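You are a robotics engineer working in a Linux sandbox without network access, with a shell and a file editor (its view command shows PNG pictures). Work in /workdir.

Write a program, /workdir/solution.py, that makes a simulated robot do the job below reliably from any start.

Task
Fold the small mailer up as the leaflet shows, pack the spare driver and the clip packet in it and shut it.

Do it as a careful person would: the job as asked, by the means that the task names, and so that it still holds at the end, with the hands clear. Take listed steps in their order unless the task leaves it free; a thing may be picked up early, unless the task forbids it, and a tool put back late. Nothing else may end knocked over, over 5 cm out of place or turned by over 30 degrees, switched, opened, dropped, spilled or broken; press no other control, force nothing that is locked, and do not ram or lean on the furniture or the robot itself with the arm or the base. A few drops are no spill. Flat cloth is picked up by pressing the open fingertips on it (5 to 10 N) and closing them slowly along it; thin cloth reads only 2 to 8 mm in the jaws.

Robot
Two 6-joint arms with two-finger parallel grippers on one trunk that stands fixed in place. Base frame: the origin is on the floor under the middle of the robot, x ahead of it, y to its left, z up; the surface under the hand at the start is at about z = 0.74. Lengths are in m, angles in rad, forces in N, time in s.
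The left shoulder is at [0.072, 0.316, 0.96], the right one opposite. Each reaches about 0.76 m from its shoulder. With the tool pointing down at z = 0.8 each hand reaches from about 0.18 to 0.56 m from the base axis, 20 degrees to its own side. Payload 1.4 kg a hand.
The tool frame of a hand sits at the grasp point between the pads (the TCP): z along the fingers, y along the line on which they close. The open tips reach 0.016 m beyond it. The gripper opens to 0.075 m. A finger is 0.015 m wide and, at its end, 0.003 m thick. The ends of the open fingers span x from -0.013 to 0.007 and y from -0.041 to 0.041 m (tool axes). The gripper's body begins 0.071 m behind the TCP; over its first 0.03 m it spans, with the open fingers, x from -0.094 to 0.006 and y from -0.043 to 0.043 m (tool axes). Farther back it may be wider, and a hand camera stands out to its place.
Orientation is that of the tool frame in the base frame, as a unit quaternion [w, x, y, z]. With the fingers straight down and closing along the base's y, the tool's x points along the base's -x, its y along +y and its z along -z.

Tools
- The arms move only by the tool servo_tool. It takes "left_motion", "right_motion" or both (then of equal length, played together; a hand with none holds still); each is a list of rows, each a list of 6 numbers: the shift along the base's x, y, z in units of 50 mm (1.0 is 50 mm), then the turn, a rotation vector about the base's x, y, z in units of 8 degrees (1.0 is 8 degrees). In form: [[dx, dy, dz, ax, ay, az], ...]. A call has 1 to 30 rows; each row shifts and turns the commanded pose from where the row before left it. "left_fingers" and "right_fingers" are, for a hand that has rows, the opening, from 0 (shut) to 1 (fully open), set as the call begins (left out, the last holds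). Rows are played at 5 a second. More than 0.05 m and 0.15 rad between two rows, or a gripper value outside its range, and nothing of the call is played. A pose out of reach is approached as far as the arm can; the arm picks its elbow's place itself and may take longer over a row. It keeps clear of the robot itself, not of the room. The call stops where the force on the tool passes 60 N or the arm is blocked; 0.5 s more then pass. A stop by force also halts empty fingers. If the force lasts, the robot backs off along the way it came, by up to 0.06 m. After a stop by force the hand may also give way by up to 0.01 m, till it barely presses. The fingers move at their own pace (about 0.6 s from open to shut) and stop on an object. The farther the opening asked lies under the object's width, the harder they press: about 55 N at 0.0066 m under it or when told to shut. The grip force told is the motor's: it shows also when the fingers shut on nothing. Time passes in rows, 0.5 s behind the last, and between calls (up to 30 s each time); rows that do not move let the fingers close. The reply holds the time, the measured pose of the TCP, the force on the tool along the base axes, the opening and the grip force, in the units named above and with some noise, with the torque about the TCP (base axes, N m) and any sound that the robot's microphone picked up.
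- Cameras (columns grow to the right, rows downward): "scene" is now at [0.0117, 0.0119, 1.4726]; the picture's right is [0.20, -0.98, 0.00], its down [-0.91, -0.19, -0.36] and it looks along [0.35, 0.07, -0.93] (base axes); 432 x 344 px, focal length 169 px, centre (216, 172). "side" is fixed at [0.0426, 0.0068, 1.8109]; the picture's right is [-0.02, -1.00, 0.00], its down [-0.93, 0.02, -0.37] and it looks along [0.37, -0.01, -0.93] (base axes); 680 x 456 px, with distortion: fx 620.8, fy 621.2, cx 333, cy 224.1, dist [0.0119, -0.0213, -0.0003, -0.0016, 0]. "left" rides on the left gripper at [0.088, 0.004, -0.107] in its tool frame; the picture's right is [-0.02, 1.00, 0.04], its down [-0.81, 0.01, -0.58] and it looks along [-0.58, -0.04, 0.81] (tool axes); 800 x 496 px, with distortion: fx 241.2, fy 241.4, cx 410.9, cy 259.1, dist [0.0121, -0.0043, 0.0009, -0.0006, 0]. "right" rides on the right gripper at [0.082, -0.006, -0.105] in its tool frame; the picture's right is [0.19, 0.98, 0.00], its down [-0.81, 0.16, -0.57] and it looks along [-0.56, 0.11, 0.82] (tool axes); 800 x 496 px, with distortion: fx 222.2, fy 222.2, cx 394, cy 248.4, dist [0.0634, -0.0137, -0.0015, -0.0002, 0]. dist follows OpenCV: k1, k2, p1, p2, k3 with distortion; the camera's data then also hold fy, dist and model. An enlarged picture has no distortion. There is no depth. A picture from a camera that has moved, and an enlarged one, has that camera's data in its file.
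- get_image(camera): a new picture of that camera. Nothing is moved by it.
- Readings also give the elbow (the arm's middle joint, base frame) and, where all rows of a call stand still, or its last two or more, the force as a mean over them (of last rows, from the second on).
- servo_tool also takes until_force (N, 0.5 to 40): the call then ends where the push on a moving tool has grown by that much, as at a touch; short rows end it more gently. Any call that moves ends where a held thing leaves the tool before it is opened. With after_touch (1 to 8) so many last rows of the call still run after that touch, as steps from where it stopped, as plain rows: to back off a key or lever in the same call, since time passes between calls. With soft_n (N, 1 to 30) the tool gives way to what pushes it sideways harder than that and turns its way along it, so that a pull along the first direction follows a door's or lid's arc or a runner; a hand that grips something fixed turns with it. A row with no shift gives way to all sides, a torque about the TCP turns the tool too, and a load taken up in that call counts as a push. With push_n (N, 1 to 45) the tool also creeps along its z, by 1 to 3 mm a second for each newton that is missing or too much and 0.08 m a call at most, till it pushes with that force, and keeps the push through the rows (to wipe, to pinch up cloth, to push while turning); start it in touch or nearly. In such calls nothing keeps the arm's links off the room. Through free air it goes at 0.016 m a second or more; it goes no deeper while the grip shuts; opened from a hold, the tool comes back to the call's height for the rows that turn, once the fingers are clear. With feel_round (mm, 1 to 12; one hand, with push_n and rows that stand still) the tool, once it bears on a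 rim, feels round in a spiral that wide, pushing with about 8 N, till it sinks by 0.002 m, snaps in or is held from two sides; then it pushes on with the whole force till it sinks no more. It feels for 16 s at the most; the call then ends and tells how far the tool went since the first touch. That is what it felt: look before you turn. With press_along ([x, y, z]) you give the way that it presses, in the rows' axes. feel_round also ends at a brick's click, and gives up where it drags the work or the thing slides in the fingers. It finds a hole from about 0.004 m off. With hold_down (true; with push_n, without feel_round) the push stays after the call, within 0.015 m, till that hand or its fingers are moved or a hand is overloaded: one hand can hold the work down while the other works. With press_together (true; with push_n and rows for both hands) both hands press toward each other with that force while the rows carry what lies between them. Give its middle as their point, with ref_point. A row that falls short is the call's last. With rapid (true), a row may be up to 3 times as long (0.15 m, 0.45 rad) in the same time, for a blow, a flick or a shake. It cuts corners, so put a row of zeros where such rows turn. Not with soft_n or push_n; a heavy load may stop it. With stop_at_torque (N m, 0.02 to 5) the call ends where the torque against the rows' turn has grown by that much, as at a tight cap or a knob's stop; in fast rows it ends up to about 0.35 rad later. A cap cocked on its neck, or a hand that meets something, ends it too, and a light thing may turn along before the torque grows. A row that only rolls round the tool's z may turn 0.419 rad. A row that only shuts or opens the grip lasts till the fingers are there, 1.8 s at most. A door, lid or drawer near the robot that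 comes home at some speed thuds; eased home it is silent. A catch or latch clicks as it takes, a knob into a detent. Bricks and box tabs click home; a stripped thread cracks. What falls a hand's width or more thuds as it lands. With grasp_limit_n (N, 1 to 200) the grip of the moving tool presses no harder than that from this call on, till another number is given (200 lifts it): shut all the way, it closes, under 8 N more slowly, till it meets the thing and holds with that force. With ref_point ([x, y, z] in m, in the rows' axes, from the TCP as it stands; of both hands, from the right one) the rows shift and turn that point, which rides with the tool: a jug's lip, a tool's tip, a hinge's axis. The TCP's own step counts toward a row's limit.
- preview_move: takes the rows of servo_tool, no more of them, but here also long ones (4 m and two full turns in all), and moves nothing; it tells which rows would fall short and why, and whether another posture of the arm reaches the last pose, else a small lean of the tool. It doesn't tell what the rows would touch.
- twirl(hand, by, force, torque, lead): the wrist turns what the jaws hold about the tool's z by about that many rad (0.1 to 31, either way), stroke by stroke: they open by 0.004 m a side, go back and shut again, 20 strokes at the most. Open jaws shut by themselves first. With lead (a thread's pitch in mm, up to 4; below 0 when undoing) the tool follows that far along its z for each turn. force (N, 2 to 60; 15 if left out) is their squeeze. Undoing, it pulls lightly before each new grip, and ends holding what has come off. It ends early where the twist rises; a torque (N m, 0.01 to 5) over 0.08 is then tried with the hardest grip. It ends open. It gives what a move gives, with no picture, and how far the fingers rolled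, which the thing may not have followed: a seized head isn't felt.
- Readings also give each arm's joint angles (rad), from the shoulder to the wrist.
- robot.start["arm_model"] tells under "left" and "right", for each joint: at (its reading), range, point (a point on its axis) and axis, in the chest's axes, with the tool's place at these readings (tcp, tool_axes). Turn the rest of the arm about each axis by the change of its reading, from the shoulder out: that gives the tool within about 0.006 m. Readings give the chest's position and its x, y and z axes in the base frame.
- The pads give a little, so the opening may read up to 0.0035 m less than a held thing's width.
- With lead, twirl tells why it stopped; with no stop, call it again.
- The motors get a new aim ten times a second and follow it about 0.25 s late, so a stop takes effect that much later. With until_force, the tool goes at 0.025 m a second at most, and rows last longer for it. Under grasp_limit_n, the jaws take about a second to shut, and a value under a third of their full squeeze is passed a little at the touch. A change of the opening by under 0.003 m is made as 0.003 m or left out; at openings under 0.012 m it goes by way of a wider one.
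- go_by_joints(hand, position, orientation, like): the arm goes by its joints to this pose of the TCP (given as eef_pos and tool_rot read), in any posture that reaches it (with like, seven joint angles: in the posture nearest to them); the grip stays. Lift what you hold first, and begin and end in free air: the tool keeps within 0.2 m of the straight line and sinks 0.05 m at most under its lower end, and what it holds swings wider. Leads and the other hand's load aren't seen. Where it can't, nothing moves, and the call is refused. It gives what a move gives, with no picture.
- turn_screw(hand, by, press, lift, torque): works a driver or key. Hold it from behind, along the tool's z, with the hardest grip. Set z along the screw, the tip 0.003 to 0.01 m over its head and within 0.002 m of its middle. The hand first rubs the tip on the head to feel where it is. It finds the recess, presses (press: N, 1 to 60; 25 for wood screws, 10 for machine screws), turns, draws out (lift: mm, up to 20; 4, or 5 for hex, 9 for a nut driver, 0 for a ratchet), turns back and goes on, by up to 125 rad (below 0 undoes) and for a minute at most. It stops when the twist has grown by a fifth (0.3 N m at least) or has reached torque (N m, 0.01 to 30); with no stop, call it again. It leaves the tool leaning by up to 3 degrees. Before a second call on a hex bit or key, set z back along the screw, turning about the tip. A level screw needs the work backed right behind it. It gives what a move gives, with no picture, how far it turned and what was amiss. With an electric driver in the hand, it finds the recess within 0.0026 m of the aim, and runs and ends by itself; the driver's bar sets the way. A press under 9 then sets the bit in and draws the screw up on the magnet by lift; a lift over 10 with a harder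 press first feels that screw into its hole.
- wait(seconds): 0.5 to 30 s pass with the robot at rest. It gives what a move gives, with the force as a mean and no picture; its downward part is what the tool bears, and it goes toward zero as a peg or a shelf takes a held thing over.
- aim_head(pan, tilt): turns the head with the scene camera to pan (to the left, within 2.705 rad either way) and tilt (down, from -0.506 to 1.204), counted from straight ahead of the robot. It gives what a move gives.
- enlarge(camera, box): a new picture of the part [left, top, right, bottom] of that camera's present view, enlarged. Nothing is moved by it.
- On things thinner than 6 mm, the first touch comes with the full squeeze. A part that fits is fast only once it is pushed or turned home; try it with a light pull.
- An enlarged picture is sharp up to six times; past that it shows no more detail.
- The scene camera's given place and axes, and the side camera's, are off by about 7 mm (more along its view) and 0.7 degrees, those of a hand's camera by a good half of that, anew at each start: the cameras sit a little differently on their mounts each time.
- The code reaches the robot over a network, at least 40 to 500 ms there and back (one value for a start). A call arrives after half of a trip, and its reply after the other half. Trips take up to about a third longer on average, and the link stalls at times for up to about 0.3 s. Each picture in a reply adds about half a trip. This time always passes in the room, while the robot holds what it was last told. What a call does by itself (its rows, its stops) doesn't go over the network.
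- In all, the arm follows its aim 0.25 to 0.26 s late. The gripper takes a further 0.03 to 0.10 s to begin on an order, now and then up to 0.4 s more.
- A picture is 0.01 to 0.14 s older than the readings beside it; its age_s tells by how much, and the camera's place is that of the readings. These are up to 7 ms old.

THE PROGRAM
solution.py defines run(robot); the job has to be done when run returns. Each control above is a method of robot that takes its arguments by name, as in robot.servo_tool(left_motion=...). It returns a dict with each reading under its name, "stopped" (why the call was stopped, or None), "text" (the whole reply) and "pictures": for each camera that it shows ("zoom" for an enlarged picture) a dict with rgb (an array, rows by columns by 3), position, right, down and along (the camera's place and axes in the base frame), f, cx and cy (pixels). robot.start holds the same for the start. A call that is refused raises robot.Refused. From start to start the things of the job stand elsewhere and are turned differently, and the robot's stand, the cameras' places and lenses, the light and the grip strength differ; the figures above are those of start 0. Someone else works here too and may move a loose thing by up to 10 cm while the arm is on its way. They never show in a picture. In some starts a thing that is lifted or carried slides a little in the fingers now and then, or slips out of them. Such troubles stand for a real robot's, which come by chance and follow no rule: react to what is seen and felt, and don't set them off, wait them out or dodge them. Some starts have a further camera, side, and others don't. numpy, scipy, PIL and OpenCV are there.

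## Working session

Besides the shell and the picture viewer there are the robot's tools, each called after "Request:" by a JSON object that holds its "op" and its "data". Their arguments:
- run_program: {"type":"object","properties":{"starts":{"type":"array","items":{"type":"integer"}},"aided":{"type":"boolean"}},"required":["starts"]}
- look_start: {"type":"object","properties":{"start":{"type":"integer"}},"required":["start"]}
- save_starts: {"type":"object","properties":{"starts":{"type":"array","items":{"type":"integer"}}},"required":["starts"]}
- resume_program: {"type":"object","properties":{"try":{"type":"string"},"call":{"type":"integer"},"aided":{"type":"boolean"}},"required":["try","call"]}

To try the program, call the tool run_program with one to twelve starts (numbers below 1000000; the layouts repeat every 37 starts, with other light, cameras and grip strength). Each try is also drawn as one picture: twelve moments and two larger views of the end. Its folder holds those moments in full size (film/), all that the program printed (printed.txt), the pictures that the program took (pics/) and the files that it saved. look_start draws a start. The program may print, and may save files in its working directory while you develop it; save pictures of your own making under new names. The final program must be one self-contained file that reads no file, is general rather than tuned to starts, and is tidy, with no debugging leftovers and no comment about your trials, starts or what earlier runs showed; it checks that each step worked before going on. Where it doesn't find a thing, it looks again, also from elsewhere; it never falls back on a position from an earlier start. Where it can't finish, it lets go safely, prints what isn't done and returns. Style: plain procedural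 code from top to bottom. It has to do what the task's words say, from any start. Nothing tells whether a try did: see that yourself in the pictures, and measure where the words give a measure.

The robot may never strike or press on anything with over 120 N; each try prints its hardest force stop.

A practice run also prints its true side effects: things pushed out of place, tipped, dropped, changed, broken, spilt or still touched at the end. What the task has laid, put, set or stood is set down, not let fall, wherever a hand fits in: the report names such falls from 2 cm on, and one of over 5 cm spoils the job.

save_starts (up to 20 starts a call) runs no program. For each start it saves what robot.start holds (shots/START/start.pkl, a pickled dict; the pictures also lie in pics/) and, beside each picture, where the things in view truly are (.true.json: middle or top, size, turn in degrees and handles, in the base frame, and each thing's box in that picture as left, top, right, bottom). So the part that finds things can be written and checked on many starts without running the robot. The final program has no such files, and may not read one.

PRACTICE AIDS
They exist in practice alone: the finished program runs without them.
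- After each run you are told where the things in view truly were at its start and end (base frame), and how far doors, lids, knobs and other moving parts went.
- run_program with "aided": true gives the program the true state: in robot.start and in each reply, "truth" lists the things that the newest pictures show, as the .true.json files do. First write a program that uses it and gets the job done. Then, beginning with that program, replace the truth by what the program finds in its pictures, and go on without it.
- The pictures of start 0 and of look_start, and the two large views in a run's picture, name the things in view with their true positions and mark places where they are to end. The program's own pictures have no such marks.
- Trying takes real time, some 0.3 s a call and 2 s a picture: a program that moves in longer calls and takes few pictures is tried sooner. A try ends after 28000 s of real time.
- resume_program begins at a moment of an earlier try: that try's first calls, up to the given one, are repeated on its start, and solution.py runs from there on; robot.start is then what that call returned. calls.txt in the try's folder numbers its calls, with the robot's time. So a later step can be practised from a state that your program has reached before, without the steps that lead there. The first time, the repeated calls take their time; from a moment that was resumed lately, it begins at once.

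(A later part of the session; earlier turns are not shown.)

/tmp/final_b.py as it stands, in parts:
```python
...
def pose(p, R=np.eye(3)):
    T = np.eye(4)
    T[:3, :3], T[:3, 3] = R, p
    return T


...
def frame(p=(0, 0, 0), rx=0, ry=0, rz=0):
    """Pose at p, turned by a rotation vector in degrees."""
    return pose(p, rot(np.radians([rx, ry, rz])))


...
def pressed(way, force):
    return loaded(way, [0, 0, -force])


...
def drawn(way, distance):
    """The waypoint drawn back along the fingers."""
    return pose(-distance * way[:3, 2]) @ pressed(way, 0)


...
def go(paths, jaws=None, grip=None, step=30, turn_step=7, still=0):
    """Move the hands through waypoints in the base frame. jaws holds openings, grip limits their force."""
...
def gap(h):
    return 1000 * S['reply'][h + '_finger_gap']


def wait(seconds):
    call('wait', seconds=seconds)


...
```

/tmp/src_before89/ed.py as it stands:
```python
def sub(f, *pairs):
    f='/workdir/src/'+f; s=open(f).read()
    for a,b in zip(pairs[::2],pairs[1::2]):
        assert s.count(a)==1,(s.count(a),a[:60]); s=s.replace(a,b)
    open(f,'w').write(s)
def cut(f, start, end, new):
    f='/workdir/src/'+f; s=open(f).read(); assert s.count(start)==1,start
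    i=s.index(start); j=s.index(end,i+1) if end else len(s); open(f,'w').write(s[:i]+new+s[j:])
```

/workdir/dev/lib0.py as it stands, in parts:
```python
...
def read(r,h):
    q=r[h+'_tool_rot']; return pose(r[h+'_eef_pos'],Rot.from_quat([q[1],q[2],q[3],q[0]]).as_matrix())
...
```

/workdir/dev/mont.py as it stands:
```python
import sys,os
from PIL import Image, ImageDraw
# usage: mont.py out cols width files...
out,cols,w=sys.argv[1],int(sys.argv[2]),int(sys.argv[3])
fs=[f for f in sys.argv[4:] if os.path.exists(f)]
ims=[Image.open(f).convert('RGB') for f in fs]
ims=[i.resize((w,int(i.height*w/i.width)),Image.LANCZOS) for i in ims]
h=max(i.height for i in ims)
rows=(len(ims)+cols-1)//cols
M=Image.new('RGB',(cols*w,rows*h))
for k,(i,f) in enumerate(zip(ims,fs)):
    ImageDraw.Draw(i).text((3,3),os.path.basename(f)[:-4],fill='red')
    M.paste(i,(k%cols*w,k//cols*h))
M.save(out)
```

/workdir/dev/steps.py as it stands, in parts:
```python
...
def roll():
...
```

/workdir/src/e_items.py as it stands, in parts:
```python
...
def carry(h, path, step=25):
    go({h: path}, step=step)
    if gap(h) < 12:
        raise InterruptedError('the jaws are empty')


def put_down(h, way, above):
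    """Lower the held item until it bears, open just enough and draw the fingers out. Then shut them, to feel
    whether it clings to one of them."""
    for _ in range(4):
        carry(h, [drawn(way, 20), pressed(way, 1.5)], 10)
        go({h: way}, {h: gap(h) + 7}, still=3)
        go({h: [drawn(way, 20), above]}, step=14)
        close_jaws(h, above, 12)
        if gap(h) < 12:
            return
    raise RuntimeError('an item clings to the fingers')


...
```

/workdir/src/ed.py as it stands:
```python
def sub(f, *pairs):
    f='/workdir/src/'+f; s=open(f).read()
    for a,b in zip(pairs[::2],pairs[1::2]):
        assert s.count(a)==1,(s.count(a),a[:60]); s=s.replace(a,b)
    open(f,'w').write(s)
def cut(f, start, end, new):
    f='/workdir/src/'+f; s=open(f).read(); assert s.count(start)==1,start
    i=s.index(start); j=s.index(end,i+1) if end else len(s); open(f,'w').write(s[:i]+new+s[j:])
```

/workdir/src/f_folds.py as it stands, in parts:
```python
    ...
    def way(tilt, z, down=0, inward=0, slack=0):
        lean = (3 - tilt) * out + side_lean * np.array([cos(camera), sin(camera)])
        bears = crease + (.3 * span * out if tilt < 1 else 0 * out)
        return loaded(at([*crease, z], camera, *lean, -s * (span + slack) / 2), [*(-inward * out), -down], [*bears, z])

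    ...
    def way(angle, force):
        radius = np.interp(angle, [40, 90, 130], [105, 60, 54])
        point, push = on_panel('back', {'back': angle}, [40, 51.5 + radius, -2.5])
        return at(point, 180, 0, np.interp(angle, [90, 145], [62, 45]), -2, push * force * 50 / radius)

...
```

```bash
cd /workdir; cat src/x_dev.py; cat src/mk.py; cat src/y1.py src/y2.py; cat dev/b.sh dev/m.sh
```

```text
# ================================================================ development aids
import sys, time, pickle, base64, zlib, traceback
np.set_printoptions(precision=1, suppress=True, linewidth=250)
D = dict(n=0, A={}, shown={}, stage=0, G=None, things={}, looks=[], jaws={L: 75, R: 75})
DRY = globals().get('DRY', False)
def log(*a):
    with open('log.txt', 'a') as f: print(*a, file=f)
TN = {'front wall': 'front', 'back wall': 'back', 'lid': 'lid', 'tuck flap': 'tuck'}
for w in SIDE:
    TN.update({f'{w} {a}': f'{w} {b}' for a, b in (('front ear',) * 2, ('back ear',) * 2, ('outer wall', 'outer'), ('wall top', 'top'), ('inner wall', 'inner'), ('lid wing', 'wing'))})
def short(k): return k.replace('left ', 'L').replace('right ', 'R').replace('front ear', 'fe').replace('back ear', 'be')
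def eat(r):
    if 'truth' not in r: return
    t = {x['name'].replace('small mailer ', '').replace('small ', ''): x for x in r['truth']}
    D['things'].update(t); D['A'].update({TN[k]: x['now'] for k, x in t.items() if 'now' in x})
    if 'mailer' not in t: return
    m = t['mailer']; P = [(0, 0)]; Q = [m['centre'][:2]]; D['tilt'] = m['tilt']
    for k, v in t.items():
        if 'pivot' in v and (PANELS[TN[k]][0] == 'floor' or any(TN.get(j) == PANELS[TN[k]][0] for j in t)) and TN[k][-4:] not in ('wing', 'tuck'):
            P.append(apply(panel_pose(TN[k], D['A']), np.add([*PANELS[TN[k]][1], 0], [0, 81 * ('back ear' in k) - 81 * ('front ear' in k), 0]))[:2] / 1000); Q.append(v['pivot'][:2])
    P = np.array(P) @ [1, 1j]; Q = np.array(Q) @ [1, 1j]
    z = np.sum((Q - Q.mean()) * np.conj(P - P.mean())) + .003 * np.exp(1j * np.radians(m['yaw'])); z /= abs(z); c = (Q.mean() - z * P.mean()) * 1000
    D['B'] = frame([c.real, c.imag, D.setdefault('tz', m['centre'][2] * 1000)], rz=np.degrees(np.angle(z)))
def box_error():
    E = inv(S['box']) @ (D['B'] if D['G'] is None else D['G'] @ D['B'])
    return np.r_[E[:2, 3], bearing(E[:, 0])]
def ints(v): return '(' + ' '.join('%.0f' % x for x in v) + ')'
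_call = call
def call(name, **args):
    try: r = _call(name, **args)
    except S['robot'].Refused as e:
        log('! REFUSED', name, str(e)[:200]); raise
    D['n'] += 1; eat(r)
    for l in r['text'].split('\n'):
        if name not in ('enlarge', 'get_image') and not l.startswith(('left_', 'right_', 'chest', 'head', 'clock', 'taken', 'stops so', 'left joints allow', 'right joints allow')): log('! TEXT', D['n'], caller(), l[:140])
    return r
def caller():
    f = sys._getframe(1)
    while f.f_code.co_name in ('call', 'play', 'go', 'act', 'act_both', 'push_flap', 'carry', 'check'): f = f.f_back
    return f'{f.f_code.co_name}+{f.f_lineno - f.f_code.co_firstlineno}'
if DRY: lag = lambda *a: np.zeros(3)
_go = go
def go(paths, jaws=None, **k):
    D['jaws'].update(jaws or {})
    if DRY: check(paths)
    try: _go(paths, jaws, **k)
    finally:
        if 'box' in S and not DRY:
            out = []
            for h, p in paths.items():
                w = np.reshape(p, (-1, 4, 6))[-1]; Bi = inv(S['box']); at_ = apply(Bi @ hand_pose(h) @ inv(w[:, :4]), w[:3, 5])
                out.append(f"{h[0]}{ints(at_)}e{ints(at_ - apply(Bi, w[:3, 5]))}F{ints(np.array(S['reply'].get(h + '_mean force', S['reply'][h + '_force'])) @ S['box'][:3, :3])}g{gap(h):.1f}")
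            if 'B' in D:
                e = box_error()
                if abs(e).max() > 1.5 or D['tilt']: out.append('box' + ints([*e, D['tilt']]))
                ch = {k: v for k, v in D['A'].items() if abs(v - D['shown'].get(k, 0)) > 1.5}; D['shown'].update(ch)
                out += [f'{short(k)}={v:.0f}' for k, v in ch.items()]
            log('.', D['n'], caller(), *out)
_perform = perform
def perform(step):
    D['before'] = dict(S['folds']); D['step'] = step.__name__
    def wrapped():
        try: step()
        except (InterruptedError, S['robot'].Refused) as e:
            log('! CUT', D['n'], step.__name__, str(e)[:100]); raise
    log('>', D['n'], step.__name__, 'flip' * bool(S['flip']), S.get('try') or ''); _perform(wrapped)
_look = globals().get('look')
def look():
    if DRY: S['folds'].update(S['expected']); S['expected'] = {}; return
    rec = dict(n=D['n'], step=D['step'], S=pickle.loads(pickle.dumps({k: S[k] for k in ('box', 'folds', 'expected', 'locked', 'colours', 'table', 'edge', 'flip')})))
    D['views'] = []; t = time.time()
    if USE_TRUTH:
        close_up(apply(S['box'], np.concatenate([apply(panel_pose(n, S['folds']), np.c_[p[3], 0 * p[3][:, 0]]) for n, p in PANELS.items()])), 40); photo(L); photo(R)
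        S['box'] = D['G'] @ D['B']; S['folds'].update(D['A']); S['expected'] = {}
    else: _look()
    rec['views'] = [dict(v, rgb=None) for v in D['views']]
    msg = ['=', D['n'], D['step'], 'moved' + ints(np.r_[(inv(rec['S']['box']) @ S['box'])[:2, 3], bearing((inv(rec['S']['box']) @ S['box'])[:, 0])])]
    if 'B' in D:
        rec.update(A=dict(D['A']), B=D['G'] @ D['B'], tilt=D['tilt'])
        if abs(box_error()).max() > 2 or D['tilt']: msg += ['err', box_error(), 'tilt', D['tilt']]
    for k, v in S['folds'].items():
        tv = D['A'].get(k, v)
        if abs(v - D['before'][k]) > 3 or abs(tv - v) > 4: msg.append(f'{short(k)}={v:.0f}' + (f'/{tv:.0f}' if abs(tv - v) > 2 else ''))
    if len(D['views']) > 1 and not USE_TRUTH: msg.append(f"views {len(D['views'])}")
    log(*msg); D['looks'].append(rec); pickle.dump(D['looks'], open('looks.pkl', 'wb'))
_view_of = view_of
def view_of(camera, picture):
    v = _view_of(camera, picture); v['sum'] = int(picture['rgb'].sum(dtype=np.int64)); D.setdefault('views', []).append(v); D['views'] = D['views'][-6:]; return v
_spot = spot_item
def spot_item(name, view, area):
    ok = _spot(name, view, area); t = D['things'].get(name)
    D.setdefault('spots', []).append(dict(name=name, view=dict(view, rgb=None), area=area, truth=t, S={k: S[k] for k in ('colours', 'table')})); pickle.dump(D['spots'], open('spots.pkl', 'wb'))
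    if ok: log('- item', D['n'], name, view['camera'], ints([*S['items'][name][:2, 3], bearing(S['items'][name][:, 0])]), t and 'err' + ints([*(S['items'][name][:2, 3] - 1000 * np.array(t['centre'][:2])), (bearing(S['items'][name][:, 0]) - t['yaw'] + 90) % 180 - 90, t['tilt']]))
    return ok
_edge = find_table_edge
def find_table_edge():
    e = _edge(); log('- edge %.0f %.2f' % e); return e
_drag = slide_blank
def slide_blank(shift, turn):
    log('- drag from', ints([*apply(S['box'], MIDDLE)[:2], bearing(S['box'][:, 0])]), 'by', ints([*shift[:2], turn])); _drag(shift, turn)
_calibrate = calibrate
def calibrate(sightings):
    t = time.time(); _calibrate(sightings); D['G'] = None
    log('- cal', D['n'], ''.join(s['camera'][0] for s in sightings), [len(v) for v in S['tips'].values()], '%.0fs' % (time.time() - t), *(['err', box_error(), 'z %.1f' % (S['table'] - D['tz'])] if 'B' in D else []))
    if 'B' in D and len(S['rounds']) > 1: D['G'] = S['box'] @ inv(D['B'])
def staged(f):
    def g(*a):
        D['stage'] += 1
        if D['stage'] < D.get('from', 0): return
        if D['stage'] > STOP: raise SystemExit
        if not DRY:
            st = {k: v for k, v in S.items() if k not in ('robot', 'reply', 'tips')}; st['scene'] = dict(S['scene'], rgb=S['scene']['rgb'][..., :0])
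            pickle.dump((st, {k: v for k, v in D.items() if k not in ('looks', 'views', 'spots')}), open(f"stage{D['stage']}.pkl", 'wb'))
        log('# stage', D['stage'], 'call', D['n'], 't=%.0f' % S['reply']['clock']); f(*a)
    return g
work_through, pack_box = staged(work_through), staged(pack_box)
def skipping(f): return lambda *a: None if D['stage'] < D.get('from', 0) else f(*a)
bring_to_place, perform, look = skipping(bring_to_place), skipping(perform), skipping(look)
_run = run
def run(robot):
    t = time.time()
    try:
        if RESUME:
            st, d = pickle.loads(zlib.decompress(base64.b64decode(RESUME))); S.update({'locked': set(), 'expected': {}, **st}, robot=robot, reply=robot.start); D.update(d); D['from'] = D['stage']; D['stage'] = 0
            call('wait', seconds=.5)
            fold_box(); pack_box(); shut_box()
        else:
            eat(robot.start); _run(robot)
    except SystemExit: pass
    except Exception: log('! ' + traceback.format_exc()[-700:])
    log('# end', D['n'], 't=%.0f' % S['reply']['clock'], 'real %.0f' % (time.time() - t), 'cpu %.0f' % time.process_time())
# usage: mk.py [truth] [stop=N] [resume=RUN:STAGE] | final
import sys,glob,base64,zlib,pickle
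a=dict((x.split('=')+[1])[:2] for x in sys.argv[1:])
s=''.join(open(f).read() for f in sorted(glob.glob('/workdir/src/[a-g]_*.py')))
if 'final' not in a:
    res=None
    if 'resume' in a:
        r,st,k=a['resume'].split(':'); d='/workdir/runs/%03d_start%s'%(int(r),st); b=open(f'{d}/stage{k}.pkl','rb').read()
        res=base64.b64encode(zlib.compress(b)).decode(); print(d,'call',pickle.loads(b)[1]['n'])
    s+=open('/workdir/src/x_dev.py').read()+f"USE_TRUTH={'truth' in a}\nSTOP={a.get('stop',99)}\nRESUME={res!r}\n"
    if 'extra' in a: s+=open(f"/workdir/src/{a['extra']}.py").read()
open('/workdir/solution.py','w').write(s); compile(s,'s','exec')

def show(tag): log('- A', tag, {k: D['A'][k] for k in ('front', 'back', 'lid', 'tuck', 'left wing', 'right wing')})
_shut = shut_lid
def shut_lid():
    _shut(); show('first'); S['box'] = D['G'] @ D['B']
    for y, F, x in ((-40, 6, 25), (-40, 30, 25), (-10, 40, 0)):
        def way(angle, force):
            p, n = on_panel('lid', {'back': 91, 'lid': angle}, [x, 160 - y, -CARD])
            return at(p, 180, -15, 0, 0, [0, 0, -force])
        act(L, raised(way(65, 0), 20), jaws=0)
        act(L, [way(70, 0), way(80, 1), way(90, 2)], step=8); show('2N')
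        act(L, [way(91, F / 2), way(91, F)], step=15, still=3); show(F)
        for a, f in ((91, 2), (91, 0), (88, 0), (84, 0)):
            act(L, way(a, f), step=8); show((a, f))
        act(L, raised(way(65, 0), 20)); show('off')
        if D['A']['lid'] > 88: break
    raise SystemExit

_wt = work_through
def work_through(f, *st):
    if 'shut' in f:
        D['step'] = 'x'; D['stage'] = 12; stand_by(); expect({'lid': 90, 'tuck': 88, 'left wing': 90, 'right wing': 90}); look(); _wt(f, *st)
        S['try'] = 0; perform(press_lid); look()
    else: _wt(f, *st)
_pa = push_against
def push_against(role, path, hold, **a):
    a.pop('still', 0)
    for w in path: _pa(role, [w], hold, **a)
# b.sh RUN START...: only what is unusual (repeats, cuts, big moves, tracker errors)
cd /workdir; r=$1; shift; for s in "$@"; do python3 - runs/$(printf %03d $r)_start$s/log.txt $s <<'P'
import sys,re
out=[]; L=open(sys.argv[1]).read().split('\n'); drags=sum(l.startswith('- drag') for l in L); last=None
for l in L:
    l=re.sub(r' [LR](top=81|inner=98)\S*','',l); w=l.split()
    if l.startswith('- edge'): out.append('e'+','.join(w[2:]))
    if l.startswith('= '):
        mv=[abs(int(x)) for x in re.search(r'moved\(([^)]*)',l)[1].split()]; err=re.search(r'err \[([^]]*)',l)
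        bad=[m[0] for m in re.finditer(r'(\w+)=(-?\d+)/(-?\d+)',l) if abs(int(m[2])-int(m[3]))>6 and int(m[3])>=0 and m[1][1:] not in('top','inner','wing','uck')]
        last=re.sub(r'err \[[^]]*\] tilt \S+ |moved\(-?[0-4] -?[0-4] -?[0-2]\) ?','',l[2:])
        if max(mv[:2])>12 or mv[2]>5 or bad or 'views' in l or err and max(abs(float(x)) for x in err[1].split())>2.5: out.append(l[2:]); last=None
    if l.startswith('> ') and w[-1] in '123' and len(w)>3 and w[2]!='<lambda>': out+= [f'AGAIN({last or w[2]})']
    if l.startswith('> ') and w[2] in('regrip_side','press_lid','push_mailer'): out.append(l[2:])
    if l.startswith('!') and not re.search(r'let_go\+|heard: click|held thing left|wait\+1',l): out.append(re.sub(r'^! (TEXT )?|; the commanded.*|approached as far.*','',l)[:90])
    if l.startswith('# end') or 'Error' in l: out.append((last or '')+' '+l)
print(f'[{sys.argv[2]}] {drags} strokes;','|'.join(out))
P
done
# m.sh RUN START FROM TO: moves without the routine ones
bash /workdir/dev/s.sh $1 $2 $3 $4 | grep -v "stand_by\|ease_off\|let_go\|approach+\|hold_down+[34]${X:+\|$X}" | sed 's/g0.0//g' | cut -c1-${W:-130}
```

```bash
cd /workdir; ls runs | grep start73; cat dev/s.sh
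```

```text
094_start73
095_start73
096_start73
097_start73
# s.sh RUN START [FROM TO]: summary, or the moves between two calls
cd /workdir; f=runs/$(printf %03d $1)_start$2/log.txt
if [ -z "$3" ]; then grep -v '^[.>]\|stops so far\|let_go+' $f | grep -v "${X:-zzz}" | cut -c1-${W:-150}; else awk -v a=$3 -v b=$4 '{n=($2+0>0)?$2:$3} n+0>=a&&n+0<=b' $f | sed 's/^\. //' | cut -c1-${W:-150}; fi
```

View /workdir/runs/100_start321/film/11_1075s.png

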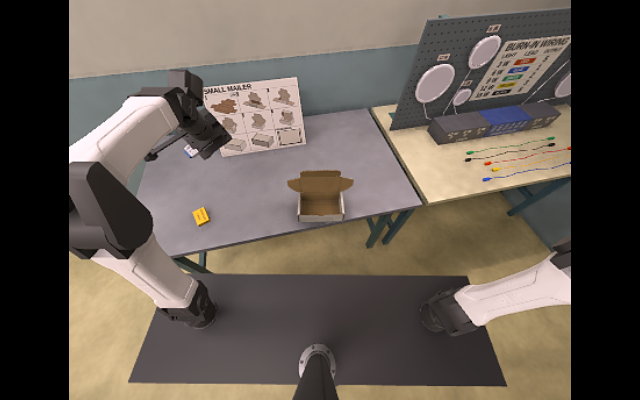

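```bash
cd /workdir; cat > solution.py <<'E'
import numpy as np
from scipy.spatial.transform import Rotation as Ro
def show(r,tag):
    p=np.array(r['left_eef_pos']); Rm=Ro.from_quat(np.roll(r['left_tool_rot'],-1)).as_matrix()
    d=[t for t in r.get('truth',[]) if 'driver' in t['name']]
    print(tag,'gap',r['left_finger_gap'],r['left_finger_force'],'F',r['left_force'],'p',p, d and ((1000*(np.array(d[0]['centre'])-p)@Rm).round(1), d[0]['centre'], d[0].get('tilt'), d[0].get('yaw')))
    return d
def run(robot):
    r=robot.wait(seconds=.5); print(show(r,'start')); print(r['text'])
    robot.enlarge(camera='left',box=[250,250,570,496])
    r=robot.servo_tool(left_motion=[[0]*6]*4,left_fingers=1); show(r,'wide')
    robot.enlarge(camera='left',box=[250,250,570,496])
    robot.get_image(camera='right')
E
```

```text
(no output)
```

Request:
{"op": "resume_program", "data": {"try": "100_start321", "call": 451, "aided": true}}

```text
start 321: the program ran to its end; ended at 1027 s after 5 calls; force stops 0; side effects: spare driver is still touched; picture: runs/102_start321/film.png
truly, at the start (base frame, m): small mailer middle [0.531, 0.122, 0.733], turned 17.0 degrees; spare driver middle [0.545, -0.057, 0.742], turned -150.0 degrees; small mailer inside top [0.53, 0.126, 0.735], turned 17.0 degrees; clip packet middle [0.412, 0.477, 0.74], turned -145.0 degrees; small mailer left lid wing middle [0.39, 0.245, 0.733], turned to 0.0 degrees (shut 90.0, open 0.0); small mailer tuck flap middle [0.461, 0.346, 0.733], turned to -0.0 degrees (shut 90.0, open 0.0); small mailer lid middle [0.483, 0.274, 0.733], turned to -0.0 degrees (shut 90.0, open 0.0); small mailer left back ear middle [0.405, 0.165, 0.733], turned to 0.0 degrees (shut 90.0, open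 0.0); small mailer back wall middle [0.507, 0.199, 0.733], turned to -0.0 degrees (shut 90.0, open 0.0); small mailer right lid wing middle [0.577, 0.304, 0.733], turned to 0.0 degrees (shut 90.0, open 0.0); small mailer left outer wall middle [0.419, 0.087, 0.733], turned to -0.0 degrees (shut 90.0, open 0.0); small mailer left wall top middle [0.388, 0.077, 0.733], turned to -0.0 degrees (shut 90.0, open 0.0); small mailer left inner wall middle [0.358, 0.068, 0.733], turned to -0.0 degrees (shut 90.0, open 0.0); small mailer right back ear middle [0.61, 0.23, 0.733], turned to 0.0 degrees (shut 90.0, open 0.0); small mailer left front ear middle [0.452, 0.014, 0.733], turned to -0.0 degrees (shut 90.0, open 0.0); small mailer right outer wall middle [0.643, 0.157, 0.733], turned to -0.0 degrees (shut 90.0, open 0.0)
truly, at the end (base frame, m): small mailer middle [0.456, 0.0, 0.733], turned -90.0 degrees; spare driver middle [0.458, 0.004, 0.845], turned -92.0 degrees; small mailer inside top [0.46, 0.0, 0.735], turned -90.0 degrees; clip packet middle [0.412, 0.477, 0.74], turned -145.0 degrees; small mailer lid middle [0.509, 0.0, 0.841], turned to -0.9 degrees (shut 90.0, open 0.0); small mailer front wall middle [0.404, 0.001, 0.762], turned to 89.3 degrees (shut 90.0, open 0.0); small mailer tuck flap middle [0.503, 0.0, 0.915], turned to 18.2 degrees (shut 90.0, open 0.0); small mailer left wall top middle [0.457, 0.086, 0.792], turned to 85.4 degrees (shut 90.0, open 0.0); small mailer right wall top middle [0.456, -0.085, 0.792], turned to 86.9 degrees (shut 90.0, open 0.0); small mailer back wall middle [0.508, 0.0, 0.763], turned to 89.7 degrees (shut 90.0, open 0.0); small mailer left inner wall middle [0.457, 0.082, 0.764], turned to 93.9 degrees (shut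 90.0, open 0.0); small mailer left front ear middle [0.427, 0.086, 0.761], turned to 89.4 degrees (shut 90.0, open 0.0); small mailer left lid wing middle [0.51, 0.098, 0.842], turned to -0.8 degrees (shut 90.0, open 0.0); small mailer left outer wall middle [0.457, 0.089, 0.763], turned to 89.5 degrees (shut 90.0, open 0.0); small mailer right inner wall middle [0.456, -0.081, 0.764], turned to 92.3 degrees (shut 90.0, open 0.0); small mailer right front ear middle [0.427, -0.085, 0.761], turned to 89.4 degrees (shut 90.0, open 0.0)
truly, parts that move: small mailer left lid wing turns from 90 (shut) to 0 (open) degrees: 0 at the start, -0.8 to 0.3 on the way, -0.8 at the end; small mailer tuck flap turns from 90 (shut) to 0 (open) degrees: -0 at the start, -0 to 41.8 on the way, 18.2 at the end; small mailer lid turns from 90 (shut) to 0 (open) degrees: -0 at the start, -1.1 to 9.6 on the way, -0.9 at the end; small mailer left back ear turns from 90 (shut) to 0 (open) degrees: 0 at the start, -43.1 to 152.5 on the way, 89.4 at the end; small mailer back wall turns from 90 (shut) to 0 (open) degrees: -0 at the start, -0 to 152.9 on the way, 89.7 at the end; small mailer right lid wing turns from 90 (shut) to 0 (open) degrees: 0 at the start, 0 to 8 on the way, 1 at the end; small mailer left outer wall turns from 90 (shut) to 0 (open) degrees: -0 at the start, -1.3 to 90.5 on the way, 89.5 at the end; small mailer left wall top turns from 90 (shut) to 0 (open) degrees: -0 at the start, -0 to 98.7 on the way, 85.4 at the end
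start gap 0.0408 0.0 F [1.3, -0.5, -2.2] p [0.44   0.0152 0.8422] (array([-12. ,   2.1,   3.7]), [0.443, 0.003, 0.84], 21, -92.0)
[{'name': 'spare driver', 'centre': [0.443, 0.003, 0.84], 'size': [0.089, 0.034, 0.019], 'yaw': -92.0, 'tilt': 21, 'foot_top_z': [0.821, 0.858]}]
clock: 1024.0
left_eef_pos: [0.44, 0.0152, 0.8422]
left_tool_rot: [0.137, 0.7, 0.693, 0.1]
left_force: [1.3, -0.5, -2.2]
left_mean force: [1.02, -0.94, -0.73]
left_torque: [0.01, 0.02, 0.02]
left_finger_gap: 0.0408
left_finger_force: 0.0
left_joint angles: [0.778, 0.735, 0.0, 1.414, 0.712, 1.765, -0.829]
left_elbow: [0.2, 0.1619, 1.1559]
right_eef_pos: [0.1499, -0.5873, 1.0047]
right_tool_rot: [-0.003, -0.025, 1.0, -0.012]
right_force: [-0.3, 0.0, -1.1]
right_mean force: [-0.19, 0.14, -0.27]
right_torque: [0.02, 0.02, 0.02]
right_finger_gap: 0.0745
right_finger_force: 0.1
right_joint angles: [-1.124, 0.148, 0.0, 1.569, 1.403, 1.587, -1.175]
right_elbow: [0.0849, -0.353, 1.2211]
chest position: [-0.0001, 0.0, 0.9601]
chest axes: [[1.0, 0.0, 0.0], [0.0, 1.0, 0.0], [0.0, 0.0, 1.0]]
head pan, tilt: [0.002, 1.0]
wide gap 0.0747 0.1 F [1.1, -1.7, -0.1] p [0.4389 0.0158 0.8413] (array([-11.6,  19.3,   3.4]), [0.458, 0.004, 0.845], 21, -92.0)
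```

```bash
cd /workdir; ls runs/102_start321/pics; python3 dev/mont.py v/a.png 3 500 runs/102_start321/pics/*zoom.png runs/102_start321/pics/*right.png
```

```text
509_zoom.json
509_zoom.png
511_zoom.json
511_zoom.png
512_right.json
512_right.png
```

View /workdir/v/a.png

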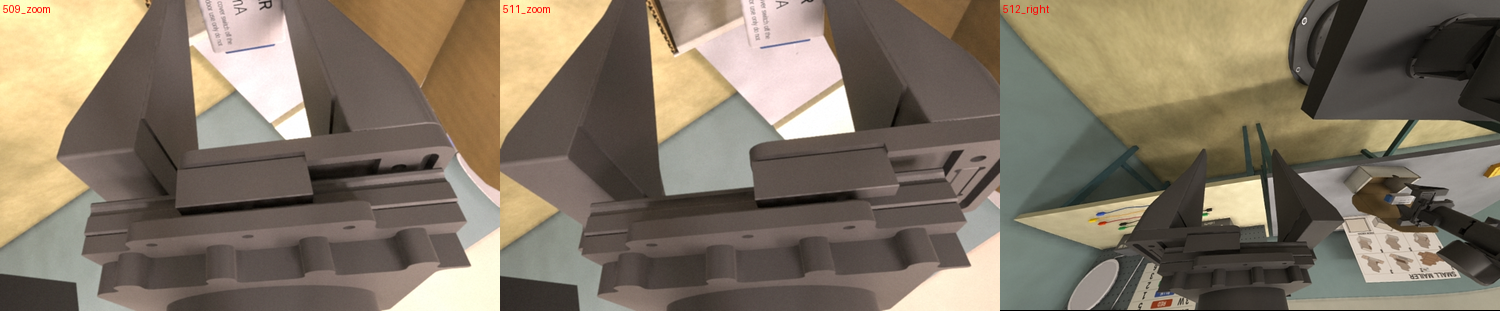

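```bash
cd /workdir
cat > /tmp/head.py <<'E'
import numpy as np
from scipy.spatial.transform import Rotation as Ro
G={}
def show(r,tag):
    p=np.array(r['left_eef_pos']); Rm=Ro.from_quat(np.roll(r['left_tool_rot'],-1)).as_matrix(); G['R']=Rm
    d=[t for t in r.get('truth',[]) if 'driver' in t['name']]; m=[t['centre'] for t in r.get('truth',[]) if t['name']=='small mailer']
    print(tag,'gap',r['left_finger_gap'],'F',r['left_force'],'z',p[2], d and ((1000*(np.array(d[0]['centre'])-p)@Rm).round(1).tolist(), d[0]['centre'], d[0].get('tilt'), d[0].get('yaw'), d[0]['foot_top_z'][0]), m)
def mv(tag,d=(0,0,0),turn=(0,0,0),n=3,**k):
    row=list(np.array(d)/50/n)+list(np.array(turn)/8/n)
    show(G['r'].servo_tool(left_motion=[row]*n+[[0]*6],ref_point=list(G['R'][:,2]*.0175),**k),tag)
E
cat /tmp/head.py > solution.py; cat >> solution.py <<'E'
def run(robot):
    G['r']=robot; show(robot.wait(seconds=.5),'start'); y=G['R'][:,1]; z=G['R'][:,2]
    mv('rock+',turn=12*y); mv('rock-',turn=-24*y,n=6); mv('back',turn=12*y)
    mv('out',d=-20*z); mv('out',d=-30*z)
E
```

```text
(no output)
```

Request:
{"op": "resume_program", "data": {"try": "100_start321", "call": 450, "aided": true}}

```text
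start 321: the program ran to its end; ended at 1030 s after 6 calls; force stops 0; side effects: none; picture: runs/103_start321/film.png
truly, at the start (base frame, m): small mailer middle [0.531, 0.122, 0.733], turned 17.0 degrees; spare driver middle [0.545, -0.057, 0.742], turned -150.0 degrees; small mailer inside top [0.53, 0.126, 0.735], turned 17.0 degrees; clip packet middle [0.412, 0.477, 0.74], turned -145.0 degrees; small mailer left lid wing middle [0.39, 0.245, 0.733], turned to 0.0 degrees (shut 90.0, open 0.0); small mailer tuck flap middle [0.461, 0.346, 0.733], turned to -0.0 degrees (shut 90.0, open 0.0); small mailer lid middle [0.483, 0.274, 0.733], turned to -0.0 degrees (shut 90.0, open 0.0); small mailer left back ear middle [0.405, 0.165, 0.733], turned to 0.0 degrees (shut 90.0, open 0.0); small mailer back wall middle [0.507, 0.199, 0.733], turned to -0.0 degrees (shut 90.0, open 0.0); small mailer right lid wing middle [0.577, 0.304, 0.733], turned to 0.0 degrees (shut 90.0, open 0.0); small mailer left outer wall middle [0.419, 0.087, 0.733], turned to -0.0 degrees (shut 90.0, open 0.0); small mailer left wall top middle [0.388, 0.077, 0.733], turned to -0.0 degrees (shut 90.0, open 0.0); small mailer left inner wall middle [0.358, 0.068, 0.733], turned to -0.0 degrees (shut 90.0, open 0.0); small mailer right back ear middle [0.61, 0.23, 0.733], turned to 0.0 degrees (shut 90.0, open 0.0); small mailer left front ear middle [0.452, 0.014, 0.733], turned to -0.0 degrees (shut 90.0, open 0.0); small mailer right outer wall middle [0.643, 0.157, 0.733], turned to -0.0 degrees (shut 90.0, open 0.0)
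truly, at the end (base frame, m): small mailer middle [0.456, 0.0, 0.733], turned -97.0 degrees; spare driver middle [0.477, -0.002, 0.745], turned -93.0 degrees; small mailer inside top [0.46, 0.0, 0.735], turned -97.0 degrees; clip packet middle [0.412, 0.477, 0.74], turned -145.0 degrees; small mailer front wall middle [0.404, 0.006, 0.762], turned to 89.3 degrees (shut 90.0, open 0.0); small mailer back wall middle [0.507, -0.006, 0.763], turned to 89.7 degrees (shut 90.0, open 0.0); small mailer lid middle [0.508, -0.006, 0.841], turned to -1.0 degrees (shut 90.0, open 0.0); small mailer left wall top middle [0.465, 0.085, 0.792], turned to 85.3 degrees (shut 90.0, open 0.0); small mailer right wall top middle [0.446, -0.085, 0.792], turned to 87.4 degrees (shut 90.0, open 0.0); small mailer left inner wall middle [0.465, 0.081, 0.764], turned to 93.9 degrees (shut 90.0, open 0.0); small mailer right inner wall middle [0.447, -0.081, 0.764], turned to 91.9 degrees (shut 90.0, open 0.0); small mailer left outer wall middle [0.466, 0.088, 0.763], turned to 89.5 degrees (shut 90.0, open 0.0); small mailer left front ear middle [0.436, 0.088, 0.761], turned to 89.4 degrees (shut 90.0, open 0.0); small mailer right front ear middle [0.417, -0.081, 0.761], turned to 89.4 degrees (shut 90.0, open 0.0); small mailer right outer wall middle [0.446, -0.088, 0.763], turned to 89.5 degrees (shut 90.0, open 0.0); small mailer left back ear middle [0.494, 0.081, 0.761], turned to 89.4 degrees (shut 90.0, open 0.0)
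truly, parts that move: small mailer left lid wing turns from 90 (shut) to 0 (open) degrees: 0 at the start, -0.8 to 0.3 on the way, -0.8 at the end; small mailer tuck flap turns from 90 (shut) to 0 (open) degrees: -0 at the start, -0 to 41.8 on the way, 18.2 at the end; small mailer lid turns from 90 (shut) to 0 (open) degrees: -0 at the start, -1.1 to 9.6 on the way, -1 at the end; small mailer left back ear turns from 90 (shut) to 0 (open) degrees: 0 at the start, -43.1 to 152.5 on the way, 89.4 at the end; small mailer back wall turns from 90 (shut) to 0 (open) degrees: -0 at the start, -0 to 152.9 on the way, 89.7 at the end; small mailer right lid wing turns from 90 (shut) to 0 (open) degrees: 0 at the start, 0 to 8 on the way, 1 at the end; small mailer left outer wall turns from 90 (shut) to 0 (open) degrees: -0 at the start, -1.3 to 90.5 on the way, 89.5 at the end; small mailer left wall top turns from 90 (shut) to 0 (open) degrees: -0 at the start, -0 to 98.7 on the way, 85.3 at the end
start gap 0.0408 F [-0.5, 0.7, 0.5] z 0.758 ([-12.8, 1.8, 3.8], [0.475, -0.008, 0.755], 21, -91.0, 0.739) [[0.458, 0.0, 0.733]]
rock+ gap 0.0405 F [-0.8, 1.6, 6.1] z 0.7748 ([-9.6, 2.0, 4.2], [0.484, -0.011, 0.77], 24, -86.0, 0.748) [[0.471, -0.013, 0.734]]
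rock- gap 0.0408 F [0.8, -0.9, 0.8] z 0.753 ([-10.3, -0.8, 10.2], [0.475, 0.0, 0.745], 0, -94.0, 0.735) [[0.455, 0.004, 0.733]]
back gap 0.0408 F [-1.5, 0.3, 1.7] z 0.7602 ([-10.1, -2.2, 15.3], [0.478, -0.002, 0.745], 0, -93.0, 0.735) [[0.456, 0.0, 0.733]]
out gap 0.041 F [0.4, -0.4, -0.5] z 0.7702 ([-12.3, 2.6, 27.5], [0.477, -0.002, 0.745], 0, -93.0, 0.735) [[0.456, 0.0, 0.733]]
out gap 0.041 F [-2.1, 1.9, -1.4] z 0.7975 ([-15.3, 3.9, 56.8], [0.477, -0.002, 0.745], 0, -93.0, 0.735) [[0.456, 0.0, 0.733]]
```

```bash
cd /workdir; cat /tmp/head.py > solution.py; cat >> solution.py <<'E'
def run(robot):
    G['r']=robot; show(robot.wait(seconds=.5),'start'); y=G['R'][:,1]; z=G['R'][:,2]
    for k in range(3): mv('rock-',turn=-4*y,n=2)
    mv('back',turn=12*y)
    for k in range(3): mv('rock+',turn=4*y,n=2)
    mv('back',turn=-12*y)
    mv('out',d=-40*z)
E
```

```text
(no output)
```

Request:
{"op": "resume_program", "data": {"try": "100_start321", "call": 450, "aided": true}}

```text
start 321: the program ran to its end; ended at 1035 s after 10 calls; force stops 0; side effects: none; picture: runs/104_start321/film.png
truly, at the start (base frame, m): small mailer middle [0.531, 0.122, 0.733], turned 17.0 degrees; spare driver middle [0.545, -0.057, 0.742], turned -150.0 degrees; small mailer inside top [0.53, 0.126, 0.735], turned 17.0 degrees; clip packet middle [0.412, 0.477, 0.74], turned -145.0 degrees; small mailer left lid wing middle [0.39, 0.245, 0.733], turned to 0.0 degrees (shut 90.0, open 0.0); small mailer tuck flap middle [0.461, 0.346, 0.733], turned to -0.0 degrees (shut 90.0, open 0.0); small mailer lid middle [0.483, 0.274, 0.733], turned to -0.0 degrees (shut 90.0, open 0.0); small mailer left back ear middle [0.405, 0.165, 0.733], turned to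 0.0 degrees (shut 90.0, open 0.0); small mailer back wall middle [0.507, 0.199, 0.733], turned to -0.0 degrees (shut 90.0, open 0.0); small mailer right lid wing middle [0.577, 0.304, 0.733], turned to 0.0 degrees (shut 90.0, open 0.0); small mailer left outer wall middle [0.419, 0.087, 0.733], turned to -0.0 degrees (shut 90.0, open 0.0); small mailer left wall top middle [0.388, 0.077, 0.733], turned to -0.0 degrees (shut 90.0, open 0.0); small mailer left inner wall middle [0.358, 0.068, 0.733], turned to -0.0 degrees (shut 90.0, open 0.0); small mailer right back ear middle [0.61, 0.23, 0.733], turned to 0.0 degrees (shut 90.0, open 0.0); small mailer left front ear middle [0.452, 0.014, 0.733], turned to -0.0 degrees (shut 90.0, open 0.0); small mailer right outer wall middle [0.643, 0.157, 0.733], turned to -0.0 degrees (shut 90.0, open 0.0)
truly, at the end (base frame, m): small mailer middle [0.46, -0.011, 0.733], turned -87.0 degrees; spare driver middle [0.471, -0.006, 0.745], turned -89.0 degrees; small mailer inside top [0.464, -0.011, 0.735], turned -87.0 degrees; clip packet middle [0.412, 0.477, 0.74], turned -145.0 degrees; small mailer front wall middle [0.408, -0.014, 0.762], turned to 89.4 degrees (shut 90.0, open 0.0); small mailer back wall middle [0.512, -0.008, 0.763], turned to 89.7 degrees (shut 90.0, open 0.0); small mailer left wall top middle [0.456, 0.074, 0.792], turned to 85.3 degrees (shut 90.0, open 0.0); small mailer lid middle [0.513, -0.008, 0.841], turned to -0.9 degrees (shut 90.0, open 0.0); small mailer left inner wall middle [0.456, 0.07, 0.764], turned to 93.9 degrees (shut 90.0, open 0.0); small mailer left outer wall middle [0.455, 0.077, 0.763], turned to 89.5 degrees (shut 90.0, open 0.0); small mailer left front ear middle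 [0.426, 0.072, 0.761], turned to 89.4 degrees (shut 90.0, open 0.0); small mailer right wall top middle [0.464, -0.096, 0.792], turned to 87.5 degrees (shut 90.0, open 0.0); small mailer right inner wall middle [0.464, -0.092, 0.764], turned to 91.7 degrees (shut 90.0, open 0.0); small mailer right outer wall middle [0.464, -0.1, 0.763], turned to 89.5 degrees (shut 90.0, open 0.0); small mailer left lid wing middle [0.508, 0.09, 0.842], turned to -0.8 degrees (shut 90.0, open 0.0); small mailer tuck flap middle [0.506, -0.009, 0.915], turned to 18.2 degrees (shut 90.0, open 0.0)
truly, parts that move: small mailer left lid wing turns from 90 (shut) to 0 (open) degrees: 0 at the start, -0.8 to 0 on the way, -0.8 at the end; small mailer tuck flap turns from 90 (shut) to 0 (open) degrees: -0 at the start, -0 to 18.2 on the way, 18.2 at the end; small mailer lid turns from 90 (shut) to 0 (open) degrees: -0 at the start, -0.9 to -0 on the way, -0.9 at the end; small mailer left back ear turns from 90 (shut) to 0 (open) degrees: 0 at the start, 0 to 0 on the way, 0 at the end; small mailer back wall turns from 90 (shut) to 0 (open) degrees: -0 at the start, -0 to 89.7 on the way, 89.7 at the end; small mailer right lid wing turns from 90 (shut) to 0 (open) degrees: 0 at the start, 0 to 1 on the way, 1 at the end; small mailer left outer wall turns from 90 (shut) to 0 (open) degrees: -0 at the start, -0 to 89.5 on the way, 89.5 at the end; small mailer left wall top turns from 90 (shut) to 0 (open) degrees: -0 at the start, -0 to 85.4 on the way, 85.3 at the end
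start gap 0.0408 F [-0.5, 0.7, 0.5] z 0.758 ([-12.8, 1.8, 3.8], [0.475, -0.008, 0.755], 21, -91.0, 0.739) [[0.458, 0.0, 0.733]]
rock- gap 0.0408 F [0.9, -1.1, 0.1] z 0.7537 ([-13.0, 1.4, 2.9], [0.474, -0.005, 0.752], 20, -93.0, 0.734) [[0.456, 0.001, 0.733]]
rock- gap 0.041 F [0.7, -0.7, 0.6] z 0.7536 ([-11.5, -0.3, 10.3], [0.474, -0.002, 0.745], 0, -93.0, 0.735) [[0.455, 0.004, 0.733]]
rock- gap 0.0408 F [0.6, -2.4, -0.3] z 0.7531 ([-11.3, -0.5, 10.6], [0.474, -0.001, 0.745], 0, -94.0, 0.735) [[0.455, 0.005, 0.733]]
back gap 0.0408 F [-4.8, 4.4, 1.7] z 0.7597 ([-12.0, -2.7, 14.4], [0.477, -0.003, 0.745], 0, -93.0, 0.735) [[0.455, 0.003, 0.733]]
rock+ gap 0.0408 F [-1.4, 1.8, 2.6] z 0.7651 ([-13.9, -4.9, 18.7], [0.479, -0.008, 0.745], 0, -92.0, 0.735) [[0.457, -0.002, 0.733]]
rock+ gap 0.0408 F [-2.1, 1.9, 3.9] z 0.7704 ([-16.4, -7.5, 22.3], [0.48, -0.011, 0.745], 0, -90.0, 0.735) [[0.458, -0.006, 0.733]]
rock+ gap 0.0408 F [-2.8, 2.8, 4.4] z 0.776 ([-19.7, -9.7, 26.1], [0.482, -0.015, 0.745], 0, -89.0, 0.735) [[0.46, -0.011, 0.733]]
back gap 0.0408 F [0.3, -1.0, 4.3] z 0.7716 ([-17.9, -10.2, 25.2], [0.482, -0.015, 0.744], 0, -89.0, 0.735) [[0.46, -0.011, 0.733]]
out gap 0.041 F [0.3, 0.1, -0.4] z 0.7903 ([-18.5, -5.5, 45.6], [0.471, -0.006, 0.745], 0, -89.0, 0.735) [[0.46, -0.011, 0.733]]
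```

```bash
cd /workdir; python3 - <<'E'
exec(open('/workdir/src/ed.py').read())
sub('e_items.py','''    whether it clings to one of them."""
    for _ in range(4):
        carry(h, [drawn(way, 20), pressed(way, 1.5)], 10)
        go({h: way}, {h: gap(h) + 7}, still=3)
''','''    whether it clings to one of them. If so, try again and tip the open hand, to wipe the item off on its support."""
    for tip in (0, 10, 11, 12):
        tipped = frame(way[:3, 5], *-tip * way[:3, 1]) @ pose(-way[:3, 5]) @ way
        carry(h, [drawn(way, 20), pressed(way, 1.5)], 10)
        go({h: pressed(tipped, tip / 5)}, {h: gap(h) + 7}, turn_step=2, still=3)
''')
E
```

```text
(no output)
```

```bash
cd /workdir; grep -n -v servo_tool runs/100_start327/calls.txt | tail -42 | awk '{printf "%s:%s ", $1, $4}' | sed 's/[0-9]*:\([0-9]*\):/\1:/g'; echo; bash dev/b.sh 101 327 | cut -c1-2500
```

```text
342:wait 348:enlarge 357:wait 363:enlarge 369:wait 374:enlarge 391:enlarge 415:enlarge 424:wait 430:enlarge 436:wait 441:enlarge 465:enlarge 467:enlarge 469:get_image 485:enlarge 487:enlarge 489:enlarge 491:get_image 501:enlarge 503:enlarge 505:get_image 521:enlarge 523:enlarge 538:wait 544:enlarge 564:wait 581:wait 583:wait 588:enlarge 601:enlarge 614:enlarge 635:wait 638:enlarge 641:wait 646:enlarge 649:wait 654:enlarge 657:wait 662:enlarge 665:wait 670:enlarge 
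[327] 5 strokes; e266,-0.08|AGAIN(209 start_front_wall back=79 Lbe=-26/-10)|AGAIN(333 fold_ears back=69/67 Rfe=90/88 Rbe=74)|AGAIN(348 fold_ears )|AGAIN(363 fold_ears moved(0 1 3))|378 fold_ears moved(-1 2 4) # end 386 t=912 real 913 cpu 65
```

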